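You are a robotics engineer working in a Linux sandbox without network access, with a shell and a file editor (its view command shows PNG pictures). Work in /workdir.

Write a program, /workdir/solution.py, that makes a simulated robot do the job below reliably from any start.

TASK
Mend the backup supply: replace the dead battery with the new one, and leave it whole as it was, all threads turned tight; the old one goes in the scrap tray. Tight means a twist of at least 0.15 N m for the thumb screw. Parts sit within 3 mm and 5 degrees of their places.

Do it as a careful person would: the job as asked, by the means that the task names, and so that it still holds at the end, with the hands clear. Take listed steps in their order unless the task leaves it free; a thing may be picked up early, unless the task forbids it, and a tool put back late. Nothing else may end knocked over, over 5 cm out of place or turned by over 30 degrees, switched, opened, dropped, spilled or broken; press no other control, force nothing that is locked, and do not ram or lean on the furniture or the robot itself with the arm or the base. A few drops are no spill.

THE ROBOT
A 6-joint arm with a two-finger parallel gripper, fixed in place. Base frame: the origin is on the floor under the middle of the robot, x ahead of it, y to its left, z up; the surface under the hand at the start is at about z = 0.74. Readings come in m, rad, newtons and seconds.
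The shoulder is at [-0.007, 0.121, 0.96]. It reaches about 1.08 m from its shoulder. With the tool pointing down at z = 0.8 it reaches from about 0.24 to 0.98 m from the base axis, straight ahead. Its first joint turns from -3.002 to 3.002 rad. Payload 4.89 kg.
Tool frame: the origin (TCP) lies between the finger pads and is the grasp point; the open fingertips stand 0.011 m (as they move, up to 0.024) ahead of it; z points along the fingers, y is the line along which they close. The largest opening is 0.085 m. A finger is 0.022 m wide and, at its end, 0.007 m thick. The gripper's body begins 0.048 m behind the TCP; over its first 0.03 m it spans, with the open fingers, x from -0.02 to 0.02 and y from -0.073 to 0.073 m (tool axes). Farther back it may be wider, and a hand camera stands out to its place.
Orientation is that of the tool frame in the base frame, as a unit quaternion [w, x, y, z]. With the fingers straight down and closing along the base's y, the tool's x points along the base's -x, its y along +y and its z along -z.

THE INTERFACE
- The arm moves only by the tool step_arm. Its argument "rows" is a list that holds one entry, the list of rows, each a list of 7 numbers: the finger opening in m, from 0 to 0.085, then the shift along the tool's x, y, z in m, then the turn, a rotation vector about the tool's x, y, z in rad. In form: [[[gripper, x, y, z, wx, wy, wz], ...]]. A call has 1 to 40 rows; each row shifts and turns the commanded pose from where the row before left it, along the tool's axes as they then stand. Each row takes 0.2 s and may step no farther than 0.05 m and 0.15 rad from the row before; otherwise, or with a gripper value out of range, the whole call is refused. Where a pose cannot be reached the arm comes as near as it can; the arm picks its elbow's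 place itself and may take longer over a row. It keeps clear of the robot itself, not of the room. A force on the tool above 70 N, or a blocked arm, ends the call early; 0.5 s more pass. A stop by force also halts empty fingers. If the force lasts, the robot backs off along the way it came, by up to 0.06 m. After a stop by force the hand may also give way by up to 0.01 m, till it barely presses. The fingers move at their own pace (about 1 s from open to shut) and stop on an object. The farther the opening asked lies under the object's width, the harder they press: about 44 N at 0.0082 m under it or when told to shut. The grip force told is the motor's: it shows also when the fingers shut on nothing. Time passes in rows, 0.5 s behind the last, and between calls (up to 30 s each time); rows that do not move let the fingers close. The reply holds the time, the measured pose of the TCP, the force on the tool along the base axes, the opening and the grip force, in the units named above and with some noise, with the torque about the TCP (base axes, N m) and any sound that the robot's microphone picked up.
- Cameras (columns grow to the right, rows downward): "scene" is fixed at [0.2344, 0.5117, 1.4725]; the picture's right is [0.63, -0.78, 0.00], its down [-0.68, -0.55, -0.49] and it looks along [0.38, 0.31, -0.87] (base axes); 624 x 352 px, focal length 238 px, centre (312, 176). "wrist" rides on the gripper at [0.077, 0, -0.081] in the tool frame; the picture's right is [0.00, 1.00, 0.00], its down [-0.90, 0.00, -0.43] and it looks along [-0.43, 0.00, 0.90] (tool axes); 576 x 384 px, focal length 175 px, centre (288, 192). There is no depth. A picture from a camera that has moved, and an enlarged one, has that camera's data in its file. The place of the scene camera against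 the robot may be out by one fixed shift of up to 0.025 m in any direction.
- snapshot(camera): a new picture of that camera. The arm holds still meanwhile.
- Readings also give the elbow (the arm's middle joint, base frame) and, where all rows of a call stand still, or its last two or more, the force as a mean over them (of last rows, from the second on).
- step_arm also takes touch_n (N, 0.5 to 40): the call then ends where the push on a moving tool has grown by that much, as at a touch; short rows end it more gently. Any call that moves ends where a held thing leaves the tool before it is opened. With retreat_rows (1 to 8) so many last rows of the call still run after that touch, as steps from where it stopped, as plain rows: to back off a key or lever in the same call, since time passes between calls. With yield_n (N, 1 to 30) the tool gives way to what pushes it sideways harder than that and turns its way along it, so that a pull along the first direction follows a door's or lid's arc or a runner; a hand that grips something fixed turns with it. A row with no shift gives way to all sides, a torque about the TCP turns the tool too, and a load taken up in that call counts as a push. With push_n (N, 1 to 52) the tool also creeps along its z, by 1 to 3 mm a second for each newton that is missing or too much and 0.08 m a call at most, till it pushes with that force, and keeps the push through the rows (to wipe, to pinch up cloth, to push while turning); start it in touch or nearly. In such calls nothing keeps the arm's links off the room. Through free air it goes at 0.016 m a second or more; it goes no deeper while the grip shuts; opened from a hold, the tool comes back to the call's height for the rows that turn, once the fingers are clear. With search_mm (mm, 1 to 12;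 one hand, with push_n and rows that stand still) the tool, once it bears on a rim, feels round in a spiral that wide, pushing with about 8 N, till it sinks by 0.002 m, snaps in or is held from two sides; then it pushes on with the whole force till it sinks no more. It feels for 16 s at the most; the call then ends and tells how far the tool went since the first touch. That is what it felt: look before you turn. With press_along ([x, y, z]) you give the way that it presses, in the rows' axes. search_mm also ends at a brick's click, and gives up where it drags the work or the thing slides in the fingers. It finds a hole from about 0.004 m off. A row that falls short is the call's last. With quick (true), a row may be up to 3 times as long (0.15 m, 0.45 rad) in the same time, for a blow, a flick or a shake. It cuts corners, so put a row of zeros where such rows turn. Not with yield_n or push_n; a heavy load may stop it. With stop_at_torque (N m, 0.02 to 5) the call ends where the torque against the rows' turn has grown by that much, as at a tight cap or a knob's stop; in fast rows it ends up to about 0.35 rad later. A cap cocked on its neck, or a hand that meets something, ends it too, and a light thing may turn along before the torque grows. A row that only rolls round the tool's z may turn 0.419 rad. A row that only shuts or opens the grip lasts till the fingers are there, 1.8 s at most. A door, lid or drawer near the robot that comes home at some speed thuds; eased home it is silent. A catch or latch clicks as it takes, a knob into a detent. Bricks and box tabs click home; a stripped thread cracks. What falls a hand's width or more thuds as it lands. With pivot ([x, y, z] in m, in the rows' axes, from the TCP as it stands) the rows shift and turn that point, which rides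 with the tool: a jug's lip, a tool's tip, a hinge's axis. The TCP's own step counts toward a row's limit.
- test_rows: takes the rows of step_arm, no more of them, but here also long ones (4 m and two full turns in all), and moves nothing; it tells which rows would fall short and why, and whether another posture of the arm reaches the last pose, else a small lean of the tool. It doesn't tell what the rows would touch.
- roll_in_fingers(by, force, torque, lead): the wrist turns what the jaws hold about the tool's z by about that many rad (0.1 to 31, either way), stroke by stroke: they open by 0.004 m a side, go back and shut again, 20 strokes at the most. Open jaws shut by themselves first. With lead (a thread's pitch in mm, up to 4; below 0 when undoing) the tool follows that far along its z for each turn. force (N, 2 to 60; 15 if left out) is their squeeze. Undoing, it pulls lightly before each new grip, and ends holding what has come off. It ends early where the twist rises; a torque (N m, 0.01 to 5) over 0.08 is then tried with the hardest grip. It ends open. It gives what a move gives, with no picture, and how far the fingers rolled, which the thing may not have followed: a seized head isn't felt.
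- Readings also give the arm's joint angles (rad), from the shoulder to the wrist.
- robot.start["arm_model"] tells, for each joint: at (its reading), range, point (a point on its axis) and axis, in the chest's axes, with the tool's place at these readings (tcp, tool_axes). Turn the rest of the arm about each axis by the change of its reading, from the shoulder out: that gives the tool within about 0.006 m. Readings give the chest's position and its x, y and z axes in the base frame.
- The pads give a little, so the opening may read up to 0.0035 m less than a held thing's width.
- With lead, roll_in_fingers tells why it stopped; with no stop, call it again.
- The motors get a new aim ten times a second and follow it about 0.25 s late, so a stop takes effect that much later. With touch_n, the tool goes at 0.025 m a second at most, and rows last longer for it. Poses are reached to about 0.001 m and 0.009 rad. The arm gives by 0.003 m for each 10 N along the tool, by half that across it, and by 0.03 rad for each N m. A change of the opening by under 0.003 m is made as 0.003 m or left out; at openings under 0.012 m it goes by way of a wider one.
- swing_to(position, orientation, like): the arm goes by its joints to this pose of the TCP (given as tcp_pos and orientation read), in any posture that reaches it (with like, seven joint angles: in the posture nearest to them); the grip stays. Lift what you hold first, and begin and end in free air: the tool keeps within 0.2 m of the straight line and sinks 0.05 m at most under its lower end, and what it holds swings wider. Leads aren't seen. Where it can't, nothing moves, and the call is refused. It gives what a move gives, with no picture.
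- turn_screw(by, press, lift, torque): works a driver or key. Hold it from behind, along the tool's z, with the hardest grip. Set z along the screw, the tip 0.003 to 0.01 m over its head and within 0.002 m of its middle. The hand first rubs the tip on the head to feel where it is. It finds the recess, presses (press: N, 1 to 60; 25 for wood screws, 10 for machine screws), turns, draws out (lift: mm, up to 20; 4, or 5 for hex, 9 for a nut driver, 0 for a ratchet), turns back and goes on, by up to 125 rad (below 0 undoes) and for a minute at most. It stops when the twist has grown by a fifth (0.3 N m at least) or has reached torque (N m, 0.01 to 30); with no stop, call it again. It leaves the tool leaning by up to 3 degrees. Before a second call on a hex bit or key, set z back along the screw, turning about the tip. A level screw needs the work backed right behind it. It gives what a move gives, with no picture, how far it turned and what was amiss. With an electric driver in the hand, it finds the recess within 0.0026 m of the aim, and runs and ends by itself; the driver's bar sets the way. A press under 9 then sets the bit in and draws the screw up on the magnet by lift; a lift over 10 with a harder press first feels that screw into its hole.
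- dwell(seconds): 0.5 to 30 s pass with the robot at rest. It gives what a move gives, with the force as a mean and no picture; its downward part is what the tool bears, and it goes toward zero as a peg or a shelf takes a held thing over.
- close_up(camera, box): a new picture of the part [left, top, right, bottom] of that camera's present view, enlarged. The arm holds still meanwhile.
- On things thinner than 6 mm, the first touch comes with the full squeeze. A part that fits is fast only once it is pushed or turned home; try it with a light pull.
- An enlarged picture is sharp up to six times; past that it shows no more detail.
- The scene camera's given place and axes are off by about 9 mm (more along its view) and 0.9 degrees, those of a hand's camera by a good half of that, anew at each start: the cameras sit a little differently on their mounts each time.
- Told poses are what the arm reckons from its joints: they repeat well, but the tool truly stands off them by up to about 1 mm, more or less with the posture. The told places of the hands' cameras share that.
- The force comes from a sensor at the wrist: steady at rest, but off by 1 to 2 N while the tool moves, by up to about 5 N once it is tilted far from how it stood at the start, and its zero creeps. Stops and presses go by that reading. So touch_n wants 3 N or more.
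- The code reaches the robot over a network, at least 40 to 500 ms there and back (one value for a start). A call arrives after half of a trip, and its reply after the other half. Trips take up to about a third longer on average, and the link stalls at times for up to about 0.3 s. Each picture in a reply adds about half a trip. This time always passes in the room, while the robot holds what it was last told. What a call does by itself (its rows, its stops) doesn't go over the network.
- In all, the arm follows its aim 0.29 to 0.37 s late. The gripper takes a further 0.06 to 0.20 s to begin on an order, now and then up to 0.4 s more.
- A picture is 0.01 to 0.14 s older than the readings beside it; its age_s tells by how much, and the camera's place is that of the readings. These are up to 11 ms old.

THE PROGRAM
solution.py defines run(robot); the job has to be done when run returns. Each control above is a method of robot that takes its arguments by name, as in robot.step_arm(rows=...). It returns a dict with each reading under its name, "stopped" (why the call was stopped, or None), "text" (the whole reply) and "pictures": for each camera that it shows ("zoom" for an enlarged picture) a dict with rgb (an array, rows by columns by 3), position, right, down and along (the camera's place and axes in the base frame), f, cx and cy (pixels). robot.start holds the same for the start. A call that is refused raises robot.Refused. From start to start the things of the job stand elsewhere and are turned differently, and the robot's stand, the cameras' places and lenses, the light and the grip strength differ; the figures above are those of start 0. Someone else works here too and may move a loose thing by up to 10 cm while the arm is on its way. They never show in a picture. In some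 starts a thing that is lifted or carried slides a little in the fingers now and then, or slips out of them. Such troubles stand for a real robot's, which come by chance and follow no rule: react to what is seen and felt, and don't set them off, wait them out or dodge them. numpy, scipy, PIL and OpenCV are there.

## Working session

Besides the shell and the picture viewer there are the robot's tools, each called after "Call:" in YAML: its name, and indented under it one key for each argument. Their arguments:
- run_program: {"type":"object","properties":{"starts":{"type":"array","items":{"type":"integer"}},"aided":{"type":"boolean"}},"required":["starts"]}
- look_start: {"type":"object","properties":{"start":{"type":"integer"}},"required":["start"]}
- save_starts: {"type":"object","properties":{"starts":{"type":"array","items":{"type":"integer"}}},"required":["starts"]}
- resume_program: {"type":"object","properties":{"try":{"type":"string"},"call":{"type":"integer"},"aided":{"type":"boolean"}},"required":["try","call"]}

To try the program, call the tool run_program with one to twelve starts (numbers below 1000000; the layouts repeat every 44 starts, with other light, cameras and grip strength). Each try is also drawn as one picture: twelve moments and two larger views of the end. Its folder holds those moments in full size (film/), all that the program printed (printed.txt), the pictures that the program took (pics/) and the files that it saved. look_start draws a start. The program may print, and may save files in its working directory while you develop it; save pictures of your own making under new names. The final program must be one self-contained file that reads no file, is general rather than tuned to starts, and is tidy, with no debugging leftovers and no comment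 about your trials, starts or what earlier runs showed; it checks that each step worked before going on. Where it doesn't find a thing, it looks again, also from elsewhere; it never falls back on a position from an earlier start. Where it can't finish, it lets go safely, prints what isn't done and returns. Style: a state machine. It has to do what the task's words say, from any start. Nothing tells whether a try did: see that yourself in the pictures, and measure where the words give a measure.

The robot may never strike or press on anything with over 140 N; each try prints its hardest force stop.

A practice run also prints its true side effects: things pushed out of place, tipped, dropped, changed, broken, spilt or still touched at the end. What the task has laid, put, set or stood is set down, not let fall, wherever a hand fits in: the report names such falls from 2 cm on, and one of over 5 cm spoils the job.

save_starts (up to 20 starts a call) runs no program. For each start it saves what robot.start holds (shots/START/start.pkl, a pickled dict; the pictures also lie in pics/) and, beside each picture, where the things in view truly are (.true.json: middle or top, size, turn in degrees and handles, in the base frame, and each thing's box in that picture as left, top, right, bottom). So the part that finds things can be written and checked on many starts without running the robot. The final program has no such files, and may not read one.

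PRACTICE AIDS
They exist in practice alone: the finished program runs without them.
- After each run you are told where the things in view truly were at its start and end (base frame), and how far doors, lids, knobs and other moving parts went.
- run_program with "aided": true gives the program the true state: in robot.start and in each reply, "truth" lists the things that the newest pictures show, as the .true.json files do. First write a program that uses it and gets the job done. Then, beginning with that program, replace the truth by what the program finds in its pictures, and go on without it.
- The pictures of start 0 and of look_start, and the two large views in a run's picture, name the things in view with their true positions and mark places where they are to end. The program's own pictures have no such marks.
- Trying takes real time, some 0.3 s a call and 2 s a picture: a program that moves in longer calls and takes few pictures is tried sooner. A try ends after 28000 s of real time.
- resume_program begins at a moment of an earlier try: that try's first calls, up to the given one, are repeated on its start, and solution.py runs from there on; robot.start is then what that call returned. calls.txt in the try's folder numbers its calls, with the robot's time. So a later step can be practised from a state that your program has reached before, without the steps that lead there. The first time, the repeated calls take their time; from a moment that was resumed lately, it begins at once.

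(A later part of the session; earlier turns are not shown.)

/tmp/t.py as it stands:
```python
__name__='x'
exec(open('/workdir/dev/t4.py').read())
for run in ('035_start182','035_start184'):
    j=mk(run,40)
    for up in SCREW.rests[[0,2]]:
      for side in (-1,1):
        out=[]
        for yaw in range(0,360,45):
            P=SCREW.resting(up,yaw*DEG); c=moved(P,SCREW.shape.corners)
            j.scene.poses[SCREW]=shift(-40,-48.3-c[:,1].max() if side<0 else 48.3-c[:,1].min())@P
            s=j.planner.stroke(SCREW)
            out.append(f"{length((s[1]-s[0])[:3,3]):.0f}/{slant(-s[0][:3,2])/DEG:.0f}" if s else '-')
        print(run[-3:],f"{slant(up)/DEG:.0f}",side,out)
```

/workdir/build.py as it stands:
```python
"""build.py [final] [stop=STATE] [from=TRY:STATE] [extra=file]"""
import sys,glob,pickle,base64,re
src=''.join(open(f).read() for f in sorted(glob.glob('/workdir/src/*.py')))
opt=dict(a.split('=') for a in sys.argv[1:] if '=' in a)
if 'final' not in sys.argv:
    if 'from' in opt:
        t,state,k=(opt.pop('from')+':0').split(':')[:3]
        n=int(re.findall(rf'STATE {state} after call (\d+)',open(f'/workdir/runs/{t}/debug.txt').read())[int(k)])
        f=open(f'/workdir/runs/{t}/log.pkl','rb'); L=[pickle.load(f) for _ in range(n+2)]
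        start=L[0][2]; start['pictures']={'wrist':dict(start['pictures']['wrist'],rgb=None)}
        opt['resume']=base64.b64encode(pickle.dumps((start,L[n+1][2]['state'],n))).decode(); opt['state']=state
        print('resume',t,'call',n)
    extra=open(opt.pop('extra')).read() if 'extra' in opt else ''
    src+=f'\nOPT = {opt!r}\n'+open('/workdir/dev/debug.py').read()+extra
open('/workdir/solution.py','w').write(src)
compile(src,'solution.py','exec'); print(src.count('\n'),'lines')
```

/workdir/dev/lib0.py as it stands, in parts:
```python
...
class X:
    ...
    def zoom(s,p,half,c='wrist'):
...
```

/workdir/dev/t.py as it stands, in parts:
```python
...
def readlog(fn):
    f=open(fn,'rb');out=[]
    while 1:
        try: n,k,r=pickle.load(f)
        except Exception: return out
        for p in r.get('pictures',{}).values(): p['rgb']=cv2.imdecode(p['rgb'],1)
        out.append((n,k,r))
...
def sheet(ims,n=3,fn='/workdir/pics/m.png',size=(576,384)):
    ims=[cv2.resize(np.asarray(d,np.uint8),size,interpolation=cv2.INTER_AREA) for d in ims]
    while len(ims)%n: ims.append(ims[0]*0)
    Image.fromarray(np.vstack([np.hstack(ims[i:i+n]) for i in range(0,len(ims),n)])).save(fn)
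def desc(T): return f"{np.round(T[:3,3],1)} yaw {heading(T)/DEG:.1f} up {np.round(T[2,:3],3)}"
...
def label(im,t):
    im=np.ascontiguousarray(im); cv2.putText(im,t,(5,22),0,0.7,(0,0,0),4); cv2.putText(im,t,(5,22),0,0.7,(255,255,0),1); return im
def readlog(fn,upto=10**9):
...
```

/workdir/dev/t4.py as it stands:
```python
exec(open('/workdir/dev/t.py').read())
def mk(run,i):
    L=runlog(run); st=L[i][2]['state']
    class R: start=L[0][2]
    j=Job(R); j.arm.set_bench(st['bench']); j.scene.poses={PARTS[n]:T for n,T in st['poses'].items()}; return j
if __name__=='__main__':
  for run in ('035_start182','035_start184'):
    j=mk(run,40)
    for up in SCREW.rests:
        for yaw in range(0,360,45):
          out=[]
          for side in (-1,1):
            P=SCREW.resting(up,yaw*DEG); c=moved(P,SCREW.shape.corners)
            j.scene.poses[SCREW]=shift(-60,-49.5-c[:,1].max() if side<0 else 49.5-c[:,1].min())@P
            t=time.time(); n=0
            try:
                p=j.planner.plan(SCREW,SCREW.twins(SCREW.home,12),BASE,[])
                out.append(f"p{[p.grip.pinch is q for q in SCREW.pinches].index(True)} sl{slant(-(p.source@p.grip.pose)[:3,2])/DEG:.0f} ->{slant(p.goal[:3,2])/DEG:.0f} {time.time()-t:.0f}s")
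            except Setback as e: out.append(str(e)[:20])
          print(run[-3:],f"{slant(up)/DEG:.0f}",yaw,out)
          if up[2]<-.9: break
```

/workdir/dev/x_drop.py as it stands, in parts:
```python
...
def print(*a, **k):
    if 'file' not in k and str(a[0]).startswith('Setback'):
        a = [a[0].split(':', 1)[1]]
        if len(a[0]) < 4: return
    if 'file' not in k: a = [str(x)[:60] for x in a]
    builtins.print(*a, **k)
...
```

Call:
run_program:
  starts: [181,145,193,143,56,133,221,223,225,228,231,237]
  aided: true

```text
start 181: the program ran to its end; ended at 97 s after 28 calls; force stops 0; side effects: none; picture: runs/045_start181/film.png
truly, at the start (base frame, m): new battery middle [0.777, 0.409, 0.781], turned 70.0 degrees; supply cover middle [0.601, 0.566, 0.816], turned -45.0 degrees
truly, at the end (base frame, m): new battery middle [0.777, 0.409, 0.781], turned 70.0 degrees; supply cover middle [0.601, 0.566, 0.816], turned -45.0 degrees; thumb screw middle [0.552, 0.615, 0.835], turned -45.0 degrees; ups scrap top [0.484, 0.795, 0.756], turned -45.0 degrees; backup supply unit middle [0.601, 0.566, 0.791], turned -45.0 degrees; grey job board middle [0.608, 0.573, 0.746], turned -45.0 degrees; backup supply leaflet middle [0.788, 0.783, 0.873], turned -46.0 degrees; scrap tray middle [0.484, 0.795, 0.767], turned -45.0 degrees
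The supply is mended.

start 145: the program ran to its end; ended at 102 s after 30 calls; force stops 0; side effects: none; picture: runs/045_start145/film.png
truly, at the start (base frame, m): new battery middle [0.841, 0.51, 0.781], turned -138.0 degrees; supply cover middle [0.566, 0.601, 0.816], turned -45.0 degrees; thumb screw middle [0.516, 0.651, 0.835], turned -45.0 degrees; ups scrap top [0.449, 0.831, 0.756], turned -45.0 degrees
truly, at the end (base frame, m): new battery middle [0.841, 0.51, 0.781], turned -138.0 degrees; supply cover middle [0.566, 0.601, 0.816], turned -45.0 degrees; thumb screw middle [0.516, 0.651, 0.835], turned -45.0 degrees; ups scrap top [0.449, 0.831, 0.756], turned -45.0 degrees; backup supply unit middle [0.566, 0.601, 0.791], turned -45.0 degrees; grey job board middle [0.573, 0.608, 0.746], turned -45.0 degrees; backup supply leaflet middle [0.75, 0.83, 0.873], turned -44.0 degrees; scrap tray middle [0.449, 0.831, 0.767], turned -45.0 degrees
The supply is mended.

start 193: the program ran to its end; ended at 89 s after 30 calls; force stops 0; side effects: none; picture: runs/045_start193/film.png
truly, at the start (base frame, m): new battery middle [0.838, 0.48, 0.781], turned 66.0 degrees; supply cover middle [0.601, 0.566, 0.816], turned -45.0 degrees; thumb screw middle [0.552, 0.615, 0.835], turned -45.0 degrees; ups scrap top [0.484, 0.795, 0.756], turned -45.0 degrees
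truly, at the end (base frame, m): new battery middle [0.838, 0.48, 0.781], turned 66.0 degrees; supply cover middle [0.601, 0.566, 0.816], turned -45.0 degrees; thumb screw middle [0.552, 0.615, 0.835], turned -45.0 degrees; ups scrap top [0.484, 0.795, 0.756], turned -45.0 degrees; backup supply unit middle [0.601, 0.566, 0.791], turned -45.0 degrees; grey job board middle [0.608, 0.573, 0.746], turned -45.0 degrees; backup supply leaflet middle [0.806, 0.763, 0.873], turned -44.0 degrees; scrap tray middle [0.484, 0.795, 0.767], turned -45.0 degrees
The supply is mended.

start 143: the program ran to its end; ended at 92 s after 29 calls; force stops 0; side effects: none; picture: runs/045_start143/film.png
truly, at the start (base frame, m): new battery middle [0.728, 0.421, 0.781], turned 26.0 degrees; supply cover middle [0.53, 0.566, 0.816], turned -45.0 degrees; thumb screw middle [0.481, 0.615, 0.835], turned -45.0 degrees; ups scrap top [0.414, 0.795, 0.756], turned -45.0 degrees; blue staff t-shirt middle [0.878, 0.22, 0.784], its own corners (two of the hem, then the upper outer ends) [[0.818, 0.148, 0.743], [0.873, 0.241, 0.742], [0.913, 0.072, 0.752], [0.788, 0.214, 0.741]], the middle of its top edge [0.979, 0.275, 0.745], 12% lying open
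truly, at the end (base frame, m): new battery middle [0.728, 0.421, 0.781], turned 26.0 degrees; supply cover middle [0.53, 0.566, 0.816], turned -45.0 degrees; thumb screw middle [0.481, 0.615, 0.835], turned -45.0 degrees; ups scrap top [0.414, 0.795, 0.756], turned -45.0 degrees; backup supply unit middle [0.53, 0.566, 0.791], turned -45.0 degrees; grey job board middle [0.537, 0.573, 0.746], turned -45.0 degrees; backup supply leaflet middle [0.738, 0.769, 0.873], turned -43.0 degrees; scrap tray middle [0.414, 0.795, 0.767], turned -45.0 degrees
The supply is mended.

start 56: the program ran to its end; ended at 91 s after 29 calls; force stops 0; side effects: none; picture: runs/045_start56/film.png
truly, at the start (base frame, m): new battery middle [0.823, 0.368, 0.781], turned 42.0 degrees; supply cover middle [0.566, 0.53, 0.816], turned -45.0 degrees; thumb screw middle [0.516, 0.58, 0.835], turned -45.0 degrees; ups scrap top [0.449, 0.76, 0.756], turned -45.0 degrees; backup supply unit middle [0.566, 0.53, 0.791], turned -45.0 degrees; scrap tray middle [0.449, 0.76, 0.767], turned -45.0 degrees; grey job board middle [0.573, 0.537, 0.746], turned -45.0 degrees
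truly, at the end (base frame, m): new battery middle [0.823, 0.368, 0.781], turned 42.0 degrees; supply cover middle [0.566, 0.53, 0.816], turned -45.0 degrees; thumb screw middle [0.516, 0.58, 0.835], turned -45.0 degrees; ups scrap top [0.449, 0.76, 0.756], turned -45.0 degrees; backup supply unit middle [0.566, 0.53, 0.791], turned -45.0 degrees; grey job board middle [0.573, 0.537, 0.746], turned -45.0 degrees; backup supply leaflet middle [0.744, 0.756, 0.873], turned -45.0 degrees; scrap tray middle [0.449, 0.76, 0.767], turned -45.0 degrees
The supply is mended.

start 133: the program ran to its end; ended at 106 s after 32 calls; force stops 0; side effects: none; picture: runs/045_start133/film.png
truly, at the start (base frame, m): new battery middle [0.697, 0.556, 0.781], turned -137.0 degrees; supply cover middle [0.495, 0.672, 0.816], turned -45.0 degrees; thumb screw middle [0.445, 0.721, 0.835], turned -45.0 degrees
truly, at the end (base frame, m): new battery middle [0.697, 0.556, 0.781], turned -137.0 degrees; supply cover middle [0.495, 0.672, 0.816], turned -45.0 degrees; thumb screw middle [0.445, 0.721, 0.835], turned -45.0 degrees; ups scrap top [0.378, 0.902, 0.756], turned -45.0 degrees; backup supply unit middle [0.495, 0.672, 0.791], turned -45.0 degrees; grey job board middle [0.502, 0.679, 0.746], turned -45.0 degrees; backup supply leaflet middle [0.695, 0.882, 0.873], turned -46.0 degrees; scrap tray middle [0.378, 0.902, 0.767], turned -45.0 degrees
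The supply is mended.

start 221: the program ran to its end; ended at 92 s after 29 calls; force stops 0; side effects: none; picture: runs/045_start221/film.png
truly, at the start (base frame, m): new battery middle [0.697, 0.556, 0.781], turned -137.0 degrees; supply cover middle [0.495, 0.672, 0.816], turned -45.0 degrees; thumb screw middle [0.445, 0.721, 0.835], turned -45.0 degrees; ups scrap top [0.378, 0.902, 0.756], turned -45.0 degrees; backup supply unit middle [0.495, 0.672, 0.791], turned -45.0 degrees
truly, at the end (base frame, m): new battery middle [0.697, 0.556, 0.781], turned -137.0 degrees; supply cover middle [0.495, 0.672, 0.816], turned -45.0 degrees; thumb screw middle [0.445, 0.721, 0.835], turned -45.0 degrees; ups scrap top [0.378, 0.902, 0.756], turned -45.0 degrees; backup supply unit middle [0.495, 0.672, 0.791], turned -45.0 degrees; grey job board middle [0.502, 0.679, 0.746], turned -45.0 degrees; backup supply leaflet middle [0.695, 0.882, 0.873], turned -46.0 degrees; scrap tray middle [0.378, 0.902, 0.767], turned -45.0 degrees
The supply is mended.

start 223: the program ran to its end; ended at 95 s after 28 calls; force stops 0; side effects: none; picture: runs/045_start223/film.png
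truly, at the start (base frame, m): new battery middle [0.848, 0.345, 0.781], turned -126.0 degrees; supply cover middle [0.565, 0.531, 0.816], turned -45.0 degrees; thumb screw middle [0.516, 0.58, 0.835], turned -45.0 degrees; ups scrap top [0.449, 0.76, 0.756], turned -45.0 degrees
truly, at the end (base frame, m): new battery middle [0.848, 0.345, 0.781], turned -126.0 degrees; supply cover middle [0.565, 0.531, 0.816], turned -45.0 degrees; thumb screw middle [0.516, 0.58, 0.835], turned -45.0 degrees; ups scrap top [0.449, 0.76, 0.756], turned -45.0 degrees; backup supply unit middle [0.565, 0.531, 0.791], turned -45.0 degrees; grey job board middle [0.573, 0.538, 0.746], turned -45.0 degrees; backup supply leaflet middle [0.765, 0.744, 0.873], turned -46.0 degrees; scrap tray middle [0.449, 0.76, 0.767], turned -45.0 degrees
The supply is mended.

start 225: the program ran to its end; ended at 105 s after 33 calls; force stops 0; side effects: none; picture: runs/045_start225/film.png
truly, at the start (base frame, m): new battery middle [0.777, 0.41, 0.781], turned 70.0 degrees; supply cover middle [0.601, 0.566, 0.816], turned -45.0 degrees; thumb screw middle [0.551, 0.615, 0.835], turned -45.0 degrees; ups scrap top [0.484, 0.796, 0.756], turned -45.0 degrees
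truly, at the end (base frame, m): new battery middle [0.777, 0.41, 0.781], turned 70.0 degrees; supply cover middle [0.601, 0.566, 0.816], turned -45.0 degrees; thumb screw middle [0.551, 0.615, 0.835], turned -45.0 degrees; ups scrap top [0.484, 0.796, 0.756], turned -45.0 degrees; backup supply unit middle [0.601, 0.566, 0.791], turned -45.0 degrees; grey job board middle [0.608, 0.573, 0.746], turned -45.0 degrees; backup supply leaflet middle [0.787, 0.784, 0.873], turned -46.0 degrees; scrap tray middle [0.484, 0.796, 0.767], turned -45.0 degrees
The supply is mended.

start 228: the program ran to its end; ended at 88 s after 31 calls; force stops 0; side effects: none; picture: runs/045_start228/film.png
truly, at the start (base frame, m): new battery middle [0.886, 0.438, 0.781], turned -19.0 degrees; supply cover middle [0.636, 0.531, 0.816], turned -45.0 degrees; thumb screw middle [0.587, 0.58, 0.835], turned -45.0 degrees; ups scrap top [0.519, 0.76, 0.756], turned -45.0 degrees
truly, at the end (base frame, m): new battery middle [0.886, 0.438, 0.781], turned -19.0 degrees; supply cover middle [0.636, 0.531, 0.816], turned -45.0 degrees; thumb screw middle [0.587, 0.58, 0.835], turned -45.0 degrees; ups scrap top [0.519, 0.76, 0.756], turned -45.0 degrees; backup supply unit middle [0.636, 0.531, 0.791], turned -45.0 degrees; grey job board middle [0.643, 0.538, 0.746], turned -45.0 degrees; backup supply leaflet middle [0.837, 0.732, 0.873], turned -45.0 degrees; scrap tray middle [0.519, 0.76, 0.767], turned -45.0 degrees
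The supply is mended.

start 231: the program ran to its end; ended at 91 s after 29 calls; force stops 0; side effects: none; picture: runs/045_start231/film.png
truly, at the start (base frame, m): new battery middle [0.728, 0.421, 0.781], turned 26.0 degrees; supply cover middle [0.53, 0.566, 0.816], turned -45.0 degrees; thumb screw middle [0.481, 0.615, 0.835], turned -45.0 degrees; ups scrap top [0.414, 0.795, 0.756], turned -45.0 degrees; backup supply unit middle [0.53, 0.566, 0.791], turned -45.0 degrees; grey job board middle [0.537, 0.573, 0.746], turned -45.0 degrees
truly, at the end (base frame, m): new battery middle [0.728, 0.421, 0.781], turned 26.0 degrees; supply cover middle [0.53, 0.566, 0.816], turned -45.0 degrees; thumb screw middle [0.481, 0.615, 0.835], turned -45.0 degrees; ups scrap top [0.414, 0.795, 0.756], turned -45.0 degrees; grey job board middle [0.537, 0.573, 0.746], turned -45.0 degrees; backup supply leaflet middle [0.738, 0.769, 0.873], turned -43.0 degrees; scrap tray middle [0.414, 0.795, 0.767], turned -45.0 degrees
The supply is mended.

start 237: the program ran to its end; ended at 90 s after 31 calls; force stops 0; side effects: none; picture: runs/045_start237/film.png
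truly, at the start (base frame, m): new battery middle [0.838, 0.48, 0.781], turned 66.0 degrees; supply cover middle [0.601, 0.566, 0.816], turned -45.0 degrees; thumb screw middle [0.552, 0.615, 0.835], turned -45.0 degrees; ups scrap top [0.484, 0.795, 0.756], turned -45.0 degrees
truly, at the end (base frame, m): new battery middle [0.838, 0.48, 0.781], turned 66.0 degrees; supply cover middle [0.601, 0.566, 0.816], turned -45.0 degrees; thumb screw middle [0.552, 0.615, 0.835], turned -45.0 degrees; ups scrap top [0.484, 0.795, 0.756], turned -45.0 degrees; backup supply unit middle [0.601, 0.566, 0.791], turned -45.0 degrees; grey job board middle [0.608, 0.573, 0.746], turned -45.0 degrees; backup supply leaflet middle [0.806, 0.763, 0.873], turned -44.0 degrees; scrap tray middle [0.484, 0.795, 0.767], turned -45.0 degrees
The supply is mended.
```

```bash
cd /workdir; sort -n /tmp/free.txt | tail -1; python - <<'E'
exec(open('/workdir/dev/t.py').read())
import re
for d in sorted(glob.glob('runs/045*')):
    L=readlog(d+'/log.pkl'); st=L[-1][2]['state']; t=open(d+'/debug.txt').read()
    print(d[-3:],'snaps',sum(x[0]=='snapshot' for x in L),desc(st['poses']['new battery']),re.findall(r'TRUE.*',t)[-1],'setbacks',t.count('SETBACK'))
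E
python build.py final; md5sum solution.py; rm -rf dev/src_v4; cp -r src dev/src_v4; (for i in $(seq 1 700); do free -m | awk '/Mem/{print $3}'; sleep 5; done > /tmp/free2.txt 2>&1 &)
```

```text
2928
133 snaps 5 [225.5  61.   26. ] yaw -92.2 up [-0. -0.  1.] TRUE (-1.2 -0.3 63.2) yaw 0.1 tilt 0 setbacks 0
143 snaps 3 [242.   36.9  26. ] yaw 71.3 up [ 0. -0.  1.] TRUE (-0.4 -1 62.8) yaw 0.0 tilt 0 setbacks 0
145 snaps 3 [259.  130.6  26. ] yaw -93.4 up [-0. -0.  1.] TRUE (0.8 0.4 63.9) yaw 0.1 tilt 0 setbacks 0
181 snaps 3 [235.4  13.9  26. ] yaw 114.7 up [0. 0. 1.] TRUE (-0.1 -1 63.4) yaw -0.0 tilt 0 setbacks 0
193 snaps 3 [228.1 106.4  26. ] yaw 110.9 up [0. 0. 1.] TRUE (-0.2 0.8 63.4) yaw -0.1 tilt 0 setbacks 0
221 snaps 3 [225.1  60.6  26. ] yaw -92.0 up [-0. -0.  1.] TRUE (-0.2 -0.6 63.3) yaw -0.1 tilt 0 setbacks 0
223 snaps 3 [331.2  67.9  26. ] yaw -81.0 up [ 0. -0.  1.] TRUE (0.1 -1 63.4) yaw -0.1 tilt 0 setbacks 0
225 snaps 3 [234.9  13.7  26. ] yaw 114.7 up [ 0. -0.  1.] TRUE (0.6 1.5 63.4) yaw -0.1 tilt 0 setbacks 0
228 snaps 3 [242.1 110.7  26. ] yaw 26.3 up [ 0. -0.  1.] TRUE (-0.4 0.9 63.2) yaw -0.0 tilt 0 setbacks 0
231 snaps 3 [242.   36.9  26. ] yaw 71.3 up [0. 0. 1.] TRUE (-0.5 -0.8 63.5) yaw 0.0 tilt 0 setbacks 0
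237 snaps 3 [228.  106.8  26. ] yaw 111.0 up [0. 0. 1.] TRUE (-0.1 -0.1 63.8) yaw 0.0 tilt 0 setbacks 0
t56 snaps 3 [297.   66.9  26. ] yaw 86.9 up [0. 0. 1.] TRUE (0 0 63.7) yaw 0.0 tilt 0 setbacks 0
1806 lines
358d7be48a74635a07e5b020b80c532f  solution.py
```

Call:
run_program:
  starts: [265,267,269,272,275,278,281,287]

```text
start 265: the program ran to its end; ended at 903 s after 248 calls; force stops 0; side effects: none; picture: runs/046_start265/film.png
truly, at the start (base frame, m): new battery middle [0.697, 0.556, 0.781], turned -137.0 degrees; supply cover middle [0.495, 0.672, 0.816], turned -45.0 degrees; thumb screw middle [0.445, 0.721, 0.835], turned -45.0 degrees
truly, at the end (base frame, m): supply cover middle [0.495, 0.671, 0.817], turned -45.0 degrees; thumb screw middle [0.445, 0.721, 0.835], turned 154.0 degrees; dead battery middle [0.373, 0.872, 0.785], turned 134.0 degrees; backup supply unit middle [0.495, 0.672, 0.791], turned -45.0 degrees; grey job board middle [0.502, 0.679, 0.746], turned -45.0 degrees; scrap tray middle [0.378, 0.902, 0.767], turned -45.0 degrees; backup supply leaflet middle [0.695, 0.882, 0.873], turned -46.0 degrees
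Setback while trying to lay the thumb screw aside: the hand did not get where it should: stopped in row 22: the held thing left the tool; the commanded pose is now the measured one.
The supply is mended.

start 267: the program ran to its end; ended at 911 s after 245 calls; force stops 0; side effects: none; picture: runs/046_start267/film.png
truly, at the start (base frame, m): new battery middle [0.848, 0.344, 0.781], turned -126.0 degrees; supply cover middle [0.566, 0.53, 0.816], turned -45.0 degrees; thumb screw middle [0.516, 0.58, 0.835], turned -45.0 degrees; ups scrap top [0.449, 0.76, 0.756], turned -45.0 degrees; scrap tray middle [0.449, 0.76, 0.767], turned -45.0 degrees
truly, at the end (base frame, m): supply cover middle [0.565, 0.531, 0.817], turned -45.0 degrees; thumb screw middle [0.516, 0.58, 0.835], turned 175.0 degrees; dead battery middle [0.45, 0.759, 0.785], turned -45.0 degrees; ups scrap top [0.449, 0.76, 0.756], turned -45.0 degrees; backup supply unit middle [0.566, 0.53, 0.791], turned -45.0 degrees; grey job board middle [0.573, 0.537, 0.746], turned -45.0 degrees; scrap tray middle [0.449, 0.76, 0.767], turned -45.0 degrees; backup supply leaflet middle [0.765, 0.744, 0.873], turned -46.0 degrees
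The supply is mended.

start 269: the program ran to its end; ended at 865 s after 237 calls; force stops 0; side effects: none; picture: runs/046_start269/film.png
truly, at the start (base frame, m): new battery middle [0.777, 0.41, 0.781], turned 70.0 degrees; supply cover middle [0.601, 0.566, 0.816], turned -45.0 degrees; thumb screw middle [0.551, 0.615, 0.835], turned -45.0 degrees; ups scrap top [0.484, 0.796, 0.756], turned -45.0 degrees
truly, at the end (base frame, m): supply cover middle [0.6, 0.566, 0.817], turned -45.0 degrees; thumb screw middle [0.551, 0.615, 0.835], turned 173.0 degrees; dead battery middle [0.496, 0.783, 0.785], turned 135.0 degrees; ups scrap top [0.484, 0.796, 0.756], turned -45.0 degrees; backup supply unit middle [0.601, 0.566, 0.791], turned -45.0 degrees; grey job board middle [0.608, 0.573, 0.746], turned -45.0 degrees; scrap tray middle [0.484, 0.796, 0.767], turned -45.0 degrees; backup supply leaflet middle [0.787, 0.784, 0.873], turned -46.0 degrees
The supply is mended.

start 272: the program ran to its end; ended at 864 s after 235 calls; force stops 0; side effects: none; picture: runs/046_start272/film.png
truly, at the start (base frame, m): new battery middle [0.886, 0.438, 0.781], turned -19.0 degrees; supply cover middle [0.636, 0.53, 0.816], turned -45.0 degrees; thumb screw middle [0.587, 0.58, 0.835], turned -45.0 degrees; ups scrap top [0.52, 0.76, 0.756], turned -45.0 degrees; backup supply unit middle [0.636, 0.53, 0.791], turned -45.0 degrees
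truly, at the end (base frame, m): supply cover middle [0.637, 0.531, 0.817], turned -45.0 degrees; thumb screw middle [0.587, 0.58, 0.835], turned 102.0 degrees; dead battery middle [0.52, 0.76, 0.785], turned -45.0 degrees; ups scrap top [0.52, 0.76, 0.756], turned -45.0 degrees; backup supply unit middle [0.636, 0.53, 0.791], turned -45.0 degrees; grey job board middle [0.644, 0.537, 0.746], turned -45.0 degrees; scrap tray middle [0.52, 0.76, 0.767], turned -45.0 degrees; backup supply leaflet middle [0.838, 0.732, 0.873], turned -45.0 degrees
The supply is mended.

start 275: the program ran to its end; ended at 878 s after 240 calls; force stops 0; side effects: none; picture: runs/046_start275/film.png
truly, at the start (base frame, m): new battery middle [0.728, 0.421, 0.781], turned 26.0 degrees; supply cover middle [0.53, 0.566, 0.816], turned -45.0 degrees; thumb screw middle [0.481, 0.615, 0.835], turned -45.0 degrees; ups scrap top [0.414, 0.795, 0.756], turned -45.0 degrees; blue staff t-shirt middle [0.878, 0.22, 0.784], its own corners (two of the hem, then the upper outer ends) [[0.818, 0.148, 0.743], [0.873, 0.241, 0.742], [0.913, 0.072, 0.752], [0.788, 0.214, 0.741]], the middle of its top edge [0.979, 0.275, 0.745], 12% lying open
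truly, at the end (base frame, m): supply cover middle [0.53, 0.566, 0.817], turned -45.0 degrees; thumb screw middle [0.481, 0.615, 0.835], turned 171.0 degrees; dead battery middle [0.414, 0.795, 0.785], turned -45.0 degrees; ups scrap top [0.414, 0.796, 0.756], turned -45.0 degrees; backup supply unit middle [0.53, 0.565, 0.791], turned -45.0 degrees; grey job board middle [0.537, 0.573, 0.746], turned -45.0 degrees; scrap tray middle [0.414, 0.796, 0.767], turned -45.0 degrees; backup supply leaflet middle [0.738, 0.769, 0.873], turned -43.0 degrees
The supply is mended.

start 278: the program ran to its end; ended at 1015 s after 288 calls; force stops 0; side effects: none; picture: runs/046_start278/film.png
truly, at the start (base frame, m): new battery middle [0.729, 0.357, 0.781], turned -67.0 degrees; supply cover middle [0.495, 0.53, 0.816], turned -45.0 degrees; thumb screw middle [0.445, 0.58, 0.835], turned -45.0 degrees; ups scrap top [0.378, 0.76, 0.756], turned -45.0 degrees; backup supply unit middle [0.495, 0.53, 0.791], turned -45.0 degrees; grey job board middle [0.502, 0.537, 0.746], turned -45.0 degrees; scrap tray middle [0.378, 0.76, 0.767], turned -45.0 degrees
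truly, at the end (base frame, m): supply cover middle [0.495, 0.53, 0.817], turned -45.0 degrees; thumb screw middle [0.445, 0.58, 0.835], turned 169.0 degrees; dead battery middle [0.379, 0.76, 0.785], turned -45.0 degrees; ups scrap top [0.378, 0.76, 0.756], turned -45.0 degrees; backup supply unit middle [0.495, 0.53, 0.791], turned -45.0 degrees; grey job board middle [0.502, 0.537, 0.746], turned -45.0 degrees; scrap tray middle [0.378, 0.76, 0.767], turned -45.0 degrees; backup supply leaflet middle [0.698, 0.739, 0.873], turned -46.0 degrees
Setback while trying to put the dead battery in the scrap tray: the hand did not get where it should: stopped in row 4: the held thing left the tool; the commanded pose is now the measured one.
The supply is mended.

start 281: the program ran to its end; ended at 940 s after 255 calls; force stops 0; side effects: none; picture: runs/046_start281/film.png
truly, at the start (base frame, m): new battery middle [0.838, 0.48, 0.781], turned 66.0 degrees; supply cover middle [0.601, 0.566, 0.816], turned -45.0 degrees; thumb screw middle [0.551, 0.615, 0.835], turned -45.0 degrees; ups scrap top [0.484, 0.796, 0.756], turned -45.0 degrees
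truly, at the end (base frame, m): supply cover middle [0.601, 0.566, 0.817], turned -45.0 degrees; thumb screw middle [0.551, 0.615, 0.835], turned 166.0 degrees; dead battery middle [0.497, 0.783, 0.785], turned -45.0 degrees; ups scrap top [0.484, 0.796, 0.756], turned -45.0 degrees; backup supply unit middle [0.601, 0.566, 0.791], turned -45.0 degrees; grey job board middle [0.608, 0.573, 0.746], turned -45.0 degrees; scrap tray middle [0.484, 0.796, 0.767], turned -45.0 degrees; backup supply leaflet middle [0.805, 0.764, 0.873], turned -44.0 degrees
The supply is mended.

start 287: the program ran to its end; ended at 913 s after 250 calls; force stops 0; side effects: none; picture: runs/046_start287/film.png
truly, at the start (base frame, m): new battery middle [0.672, 0.458, 0.781], turned -177.0 degrees; supply cover middle [0.424, 0.531, 0.816], turned -45.0 degrees; thumb screw middle [0.375, 0.58, 0.835], turned -45.0 degrees; ups scrap top [0.307, 0.76, 0.756], turned -45.0 degrees; backup supply unit middle [0.424, 0.53, 0.791], turned -45.0 degrees; grey job board middle [0.431, 0.538, 0.746], turned -45.0 degrees
truly, at the end (base frame, m): supply cover middle [0.423, 0.531, 0.817], turned -45.0 degrees; thumb screw middle [0.375, 0.58, 0.835], turned -137.0 degrees; dead battery middle [0.308, 0.76, 0.785], turned -45.0 degrees; ups scrap top [0.307, 0.76, 0.756], turned -45.0 degrees; backup supply unit middle [0.424, 0.531, 0.791], turned -45.0 degrees; grey job board middle [0.431, 0.538, 0.746], turned -45.0 degrees; scrap tray middle [0.307, 0.76, 0.767], turned -45.0 degrees; backup supply leaflet middle [0.62, 0.741, 0.873], turned -45.0 degrees
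The supply is mended.
```

Call:
run_program:
  starts: [32,33,34,35,36,37]

```text
start 32: the program ran to its end; ended at 1079 s after 291 calls; force stops 0; side effects: none; picture: runs/047_start32/film.png
truly, at the start (base frame, m): new battery middle [0.824, 0.455, 0.781], turned 138.0 degrees; supply cover middle [0.636, 0.601, 0.816], turned -45.0 degrees; thumb screw middle [0.587, 0.651, 0.835], turned -45.0 degrees; ups scrap top [0.52, 0.831, 0.756], turned -45.0 degrees
truly, at the end (base frame, m): supply cover middle [0.636, 0.602, 0.817], turned -45.0 degrees; thumb screw middle [0.587, 0.651, 0.835], turned 153.0 degrees; dead battery middle [0.515, 0.803, 0.785], turned -45.0 degrees; backup supply unit middle [0.636, 0.601, 0.791], turned -45.0 degrees; grey job board middle [0.644, 0.608, 0.746], turned -45.0 degrees; scrap tray middle [0.52, 0.831, 0.767], turned -45.0 degrees; backup supply leaflet middle [0.819, 0.829, 0.873], turned -47.0 degrees
Setback while trying to put the new battery in: the hand did not get where it should: stopped in row 12: the held thing left the tool; the commanded pose is now the measured one.
Setback while trying to set the thumb screw on its thread: the hand did not get where it should: stopped in row 9: the held thing left the tool; the commanded pose is now the measured one.
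The supply is mended.

start 33: the program ran to its end; ended at 931 s after 247 calls; force stops 0; side effects: none; picture: runs/047_start33/film.png
truly, at the start (base frame, m): new battery middle [0.716, 0.414, 0.781], turned 142.0 degrees; supply cover middle [0.53, 0.566, 0.816], turned -45.0 degrees; thumb screw middle [0.481, 0.615, 0.835], turned -45.0 degrees; ups scrap top [0.414, 0.795, 0.756], turned -45.0 degrees
truly, at the end (base frame, m): supply cover middle [0.53, 0.566, 0.817], turned -45.0 degrees; thumb screw middle [0.481, 0.615, 0.835], turned 171.0 degrees; dead battery middle [0.415, 0.795, 0.785], turned -45.0 degrees; ups scrap top [0.414, 0.796, 0.756], turned -45.0 degrees; backup supply unit middle [0.53, 0.566, 0.791], turned -45.0 degrees; grey job board middle [0.537, 0.573, 0.746], turned -45.0 degrees; scrap tray middle [0.414, 0.796, 0.767], turned -45.0 degrees; backup supply leaflet middle [0.747, 0.771, 0.873], turned -46.0 degrees
The supply is mended.

start 34: the program ran to its end; ended at 945 s after 256 calls; force stops 0; side effects: none; picture: runs/047_start34/film.png
truly, at the start (base frame, m): new battery middle [0.857, 0.385, 0.781], turned 18.0 degrees; supply cover middle [0.53, 0.495, 0.816], turned -45.0 degrees; thumb screw middle [0.481, 0.545, 0.835], turned -45.0 degrees; ups scrap top [0.413, 0.725, 0.756], turned -45.0 degrees
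truly, at the end (base frame, m): supply cover middle [0.53, 0.495, 0.817], turned -45.0 degrees; thumb screw middle [0.48, 0.545, 0.835], turned -147.0 degrees; dead battery middle [0.414, 0.725, 0.785], turned -45.0 degrees; ups scrap top [0.413, 0.725, 0.756], turned -45.0 degrees; backup supply unit middle [0.53, 0.495, 0.791], turned -45.0 degrees; grey job board middle [0.537, 0.502, 0.746], turned -45.0 degrees; scrap tray middle [0.413, 0.725, 0.767], turned -45.0 degrees; backup supply leaflet middle [0.744, 0.692, 0.873], turned -47.0 degrees
The supply is mended.

start 35: the program ran to its end; ended at 950 s after 250 calls; force stops 0; side effects: none; picture: runs/047_start35/film.png
truly, at the start (base frame, m): new battery middle [0.742, 0.362, 0.781], turned 39.0 degrees; supply cover middle [0.459, 0.495, 0.816], turned -45.0 degrees; thumb screw middle [0.41, 0.545, 0.835], turned -45.0 degrees; ups scrap top [0.343, 0.725, 0.756], turned -45.0 degrees; backup supply unit middle [0.459, 0.495, 0.791], turned -45.0 degrees; grey job board middle [0.466, 0.502, 0.746], turned -45.0 degrees; scrap tray middle [0.343, 0.725, 0.767], turned -45.0 degrees
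truly, at the end (base frame, m): supply cover middle [0.459, 0.495, 0.817], turned -45.0 degrees; thumb screw middle [0.41, 0.544, 0.835], turned -134.0 degrees; dead battery middle [0.343, 0.725, 0.785], turned -45.0 degrees; ups scrap top [0.343, 0.725, 0.756], turned -45.0 degrees; backup supply unit middle [0.459, 0.495, 0.791], turned -45.0 degrees; grey job board middle [0.467, 0.502, 0.746], turned -45.0 degrees; scrap tray middle [0.343, 0.725, 0.767], turned -45.0 degrees; backup supply leaflet middle [0.679, 0.693, 0.873], turned -46.0 degrees
The supply is mended.

start 36: the program ran to its end; ended at 996 s after 257 calls; force stops 0; side effects: none; picture: runs/047_start36/film.png
truly, at the start (base frame, m): new battery middle [0.905, 0.433, 0.781], turned 113.0 degrees; supply cover middle [0.601, 0.566, 0.816], turned -45.0 degrees; thumb screw middle [0.552, 0.615, 0.835], turned -45.0 degrees
truly, at the end (base frame, m): supply cover middle [0.601, 0.565, 0.817], turned -45.0 degrees; thumb screw middle [0.552, 0.615, 0.835], turned 168.0 degrees; dead battery middle [0.497, 0.784, 0.785], turned 135.0 degrees; ups scrap top [0.484, 0.795, 0.756], turned -45.0 degrees; backup supply unit middle [0.601, 0.566, 0.791], turned -45.0 degrees; grey job board middle [0.608, 0.573, 0.746], turned -45.0 degrees; scrap tray middle [0.484, 0.795, 0.767], turned -45.0 degrees; backup supply leaflet middle [0.735, 0.847, 0.873], turned -45.0 degrees
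The supply is mended.

start 37: the program ran to its end; ended at 919 s after 245 calls; force stops 0; side effects: none; picture: runs/047_start37/film.png
truly, at the start (base frame, m): new battery middle [0.719, 0.388, 0.781], turned -63.0 degrees; supply cover middle [0.495, 0.531, 0.816], turned -45.0 degrees; thumb screw middle [0.445, 0.58, 0.835], turned -45.0 degrees; ups scrap top [0.378, 0.76, 0.756], turned -45.0 degrees
truly, at the end (base frame, m): supply cover middle [0.495, 0.53, 0.817], turned -45.0 degrees; thumb screw middle [0.445, 0.58, 0.835], turned -122.0 degrees; dead battery middle [0.379, 0.76, 0.785], turned -45.0 degrees; ups scrap top [0.378, 0.76, 0.756], turned -45.0 degrees; backup supply unit middle [0.495, 0.531, 0.791], turned -45.0 degrees; grey job board middle [0.502, 0.538, 0.746], turned -45.0 degrees; scrap tray middle [0.378, 0.76, 0.767], turned -45.0 degrees; backup supply leaflet middle [0.736, 0.704, 0.873], turned -46.0 degrees
The supply is mended.
```

Call:
run_program:
  starts: [38,39,40,41,42,43]

```text
start 38: the program ran to its end; ended at 888 s after 248 calls; force stops 0; side effects: none; picture: runs/048_start38/film.png
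truly, at the start (base frame, m): new battery middle [0.746, 0.272, 0.781], turned 178.0 degrees; supply cover middle [0.495, 0.46, 0.816], turned -45.0 degrees; thumb screw middle [0.445, 0.509, 0.835], turned -45.0 degrees; ups scrap top [0.378, 0.689, 0.756], turned -45.0 degrees; scrap tray middle [0.378, 0.689, 0.767], turned -45.0 degrees; backup supply unit middle [0.495, 0.46, 0.791], turned -45.0 degrees
truly, at the end (base frame, m): supply cover middle [0.495, 0.459, 0.817], turned -45.0 degrees; thumb screw middle [0.445, 0.509, 0.835], turned 163.0 degrees; dead battery middle [0.379, 0.689, 0.785], turned -45.0 degrees; ups scrap top [0.378, 0.689, 0.756], turned -45.0 degrees; backup supply unit middle [0.495, 0.459, 0.791], turned -45.0 degrees; grey job board middle [0.502, 0.467, 0.746], turned -45.0 degrees; scrap tray middle [0.378, 0.689, 0.767], turned -45.0 degrees; backup supply leaflet middle [0.685, 0.68, 0.873], turned -44.0 degrees
The supply is mended.

start 39: the program ran to its end; ended at 1439 s after 344 calls; force stops 0; side effects: none; picture: runs/048_start39/film.png
truly, at the start (base frame, m): new battery middle [0.89, -0.108, 0.781], turned 77.0 degrees; supply cover middle [0.725, 0.175, 0.816], turned -90.0 degrees; thumb screw middle [0.725, 0.245, 0.835], turned -90.0 degrees; ups scrap top [0.805, 0.42, 0.756], turned -90.0 degrees; backup supply unit middle [0.725, 0.175, 0.791], turned -90.0 degrees; grey job board middle [0.735, 0.175, 0.746], turned -90.0 degrees; scrap tray middle [0.805, 0.42, 0.767], turned -90.0 degrees
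truly, at the end (base frame, m): supply cover middle [0.725, 0.175, 0.817], turned -90.0 degrees; thumb screw middle [0.725, 0.245, 0.835], turned -124.0 degrees; dead battery middle [0.806, 0.42, 0.785], turned -90.0 degrees; ups scrap top [0.805, 0.42, 0.756], turned -90.0 degrees; backup supply unit middle [0.725, 0.175, 0.791], turned -90.0 degrees; grey job board middle [0.735, 0.175, 0.746], turned -90.0 degrees; scrap tray middle [0.805, 0.42, 0.767], turned -90.0 degrees; backup supply leaflet middle [1.01, 0.175, 0.873], turned -90.0 degrees
Setback while trying to lay the thumb screw aside: the hand did not get where it should: stopped in row 15: the held thing left the tool; the commanded pose is now the measured one.
Setback while trying to set the thumb screw on its thread: the hand did not get where it should: stopped in row 7: the held thing left the tool; the commanded pose is now the measured one.
The supply is mended.

start 40: the program ran to its end; ended at 968 s after 254 calls; force stops 0; side effects: none; picture: runs/048_start40/film.png
truly, at the start (base frame, m): new battery middle [0.773, 0.488, 0.781], turned -79.0 degrees; supply cover middle [0.495, 0.601, 0.816], turned -45.0 degrees; thumb screw middle [0.445, 0.651, 0.835], turned -45.0 degrees; ups scrap top [0.378, 0.831, 0.756], turned -45.0 degrees; blue staff t-shirt middle [0.843, 0.256, 0.784], its own corners (two of the hem, then the upper outer ends) [[0.782, 0.184, 0.743], [0.837, 0.276, 0.742], [0.877, 0.108, 0.752], [0.752, 0.249, 0.741]], the middle of its top edge [0.943, 0.311, 0.745], 12% lying open
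truly, at the end (base frame, m): supply cover middle [0.495, 0.601, 0.817], turned -45.0 degrees; thumb screw middle [0.445, 0.651, 0.835], turned -176.0 degrees; dead battery middle [0.378, 0.831, 0.785], turned -45.0 degrees; ups scrap top [0.378, 0.831, 0.756], turned -45.0 degrees; backup supply unit middle [0.495, 0.601, 0.791], turned -45.0 degrees; grey job board middle [0.502, 0.608, 0.746], turned -45.0 degrees; scrap tray middle [0.378, 0.831, 0.767], turned -45.0 degrees; backup supply leaflet middle [0.711, 0.796, 0.873], turned -46.0 degrees
The supply is mended.

start 41: the program ran to its end; ended at 950 s after 249 calls; force stops 0; side effects: none; picture: runs/048_start41/film.png
truly, at the start (base frame, m): new battery middle [0.722, 0.429, 0.781], turned -95.0 degrees; supply cover middle [0.459, 0.637, 0.816], turned -45.0 degrees; thumb screw middle [0.41, 0.686, 0.835], turned -45.0 degrees; ups scrap top [0.343, 0.866, 0.756], turned -45.0 degrees; blue staff t-shirt middle [0.807, 0.291, 0.784], its own corners (two of the hem, then the upper outer ends) [[0.747, 0.219, 0.743], [0.802, 0.312, 0.742], [0.842, 0.143, 0.752], [0.717, 0.285, 0.741]], the middle of its top edge [0.908, 0.346, 0.745], 12% lying open
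truly, at the end (base frame, m): supply cover middle [0.46, 0.636, 0.817], turned -45.0 degrees; thumb screw middle [0.41, 0.686, 0.835], turned -165.0 degrees; dead battery middle [0.326, 0.85, 0.785], turned -45.0 degrees; backup supply unit middle [0.459, 0.637, 0.791], turned -45.0 degrees; grey job board middle [0.467, 0.644, 0.746], turned -45.0 degrees; scrap tray middle [0.343, 0.866, 0.767], turned -45.0 degrees; backup supply leaflet middle [0.658, 0.848, 0.873], turned -46.0 degrees
The supply is mended.

start 42: the program ran to its end; ended at 962 s after 257 calls; force stops 0; side effects: none; picture: runs/048_start42/film.png
truly, at the start (base frame, m): new battery middle [0.697, 0.4, 0.781], turned 104.0 degrees; supply cover middle [0.495, 0.53, 0.816], turned -45.0 degrees; thumb screw middle [0.445, 0.58, 0.835], turned -45.0 degrees; ups scrap top [0.378, 0.76, 0.756], turned -45.0 degrees; backup supply unit middle [0.495, 0.53, 0.791], turned -45.0 degrees
truly, at the end (base frame, m): supply cover middle [0.495, 0.53, 0.817], turned -45.0 degrees; thumb screw middle [0.445, 0.58, 0.835], turned -136.0 degrees; dead battery middle [0.379, 0.76, 0.785], turned -45.0 degrees; ups scrap top [0.378, 0.76, 0.756], turned -45.0 degrees; backup supply unit middle [0.495, 0.53, 0.791], turned -45.0 degrees; grey job board middle [0.502, 0.537, 0.746], turned -45.0 degrees; scrap tray middle [0.378, 0.76, 0.767], turned -45.0 degrees; backup supply leaflet middle [0.696, 0.732, 0.873], turned -45.0 degrees
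The supply is mended.

start 43: the program ran to its end; ended at 952 s after 262 calls; force stops 0; side effects: none; picture: runs/048_start43/film.png
truly, at the start (base frame, m): new battery middle [0.923, 0.406, 0.781], turned 157.0 degrees; supply cover middle [0.601, 0.495, 0.816], turned -45.0 degrees; thumb screw middle [0.551, 0.545, 0.835], turned -45.0 degrees; ups scrap top [0.484, 0.725, 0.756], turned -45.0 degrees; backup supply unit middle [0.601, 0.495, 0.791], turned -45.0 degrees; grey job board middle [0.608, 0.502, 0.746], turned -45.0 degrees
truly, at the end (base frame, m): supply cover middle [0.601, 0.495, 0.817], turned -45.0 degrees; thumb screw middle [0.551, 0.545, 0.835], turned 104.0 degrees; dead battery middle [0.485, 0.726, 0.785], turned -45.0 degrees; ups scrap top [0.484, 0.725, 0.756], turned -45.0 degrees; backup supply unit middle [0.601, 0.495, 0.791], turned -45.0 degrees; grey job board middle [0.608, 0.502, 0.746], turned -45.0 degrees; scrap tray middle [0.484, 0.725, 0.767], turned -45.0 degrees; backup supply leaflet middle [0.802, 0.697, 0.873], turned -45.0 degrees
The supply is mended.
```

```bash
cd /workdir && python - <<'E'
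exec(open('/workdir/dev/t.py').read())
U={32:(.636,.601),33:(.53,.566),34:(.53,.495),35:(.459,.495),36:(.601,.566),37:(.495,.531),38:(.495,.459),39:(.725,.175),40:(.495,.601),41:(.459,.637),42:(.495,.53),43:(.601,.495)}
ims=[]
for n,u in U.items():
    d=glob.glob(f'runs/04[78]_start{n}')[0]; pick=None
    for f in sorted(glob.glob(d+'/pics/*zoom.png')):
        j=json.load(open(f[:-3]+'json')); p=np.array(j['position'])
        if np.hypot(*(p[:2]-u))<0.075 and 0.975<p[2]<1.01:
            hsv=cv2.cvtColor(np.array(Image.open(f).convert('RGB')),cv2.COLOR_RGB2HSV)
            if ((hsv[...,0]>45)&(hsv[...,0]<85)&(hsv[...,1]>80)&(hsv[...,2]>50)).mean()>0.01: pick=f
    print(n,pick,open(d+'/calls.txt').read().count('roll_in'))
    ims.append(label(np.array(Image.open(pick).convert('RGB')),str(n)))
sheet(ims,3,size=(480,320))
E
grep -n "roll_in" runs/048_start39/calls.txt; md5sum solution.py runs/048_start39/solution.py runs/046_start265/solution.py
```

```text
32 runs/047_start32/pics/237_zoom.png 6
33 runs/047_start33/pics/211_zoom.png 6
34 runs/047_start34/pics/224_zoom.png 6
35 runs/047_start35/pics/216_zoom.png 6
36 runs/047_start36/pics/230_zoom.png 6
37 runs/047_start37/pics/214_zoom.png 6
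38 runs/048_start38/pics/211_zoom.png 6
39 runs/048_start39/pics/280_zoom.png 6
40 runs/048_start40/pics/216_zoom.png 6
41 runs/048_start41/pics/218_zoom.png 6
42 runs/048_start42/pics/222_zoom.png 6
43 runs/048_start43/pics/228_zoom.png 6
30:30 178.3 s roll_in_fingers
33:33 254.5 s roll_in_fingers
35:35 297.9 s roll_in_fingers
325:325 1307.1 s roll_in_fingers
327:327 1380.3 s roll_in_fingers
330:330 1404.3 s roll_in_fingers
358d7be48a74635a07e5b020b80c532f  solution.py
358d7be48a74635a07e5b020b80c532f  runs/048_start39/solution.py
358d7be48a74635a07e5b020b80c532f  runs/046_start265/solution.py
```

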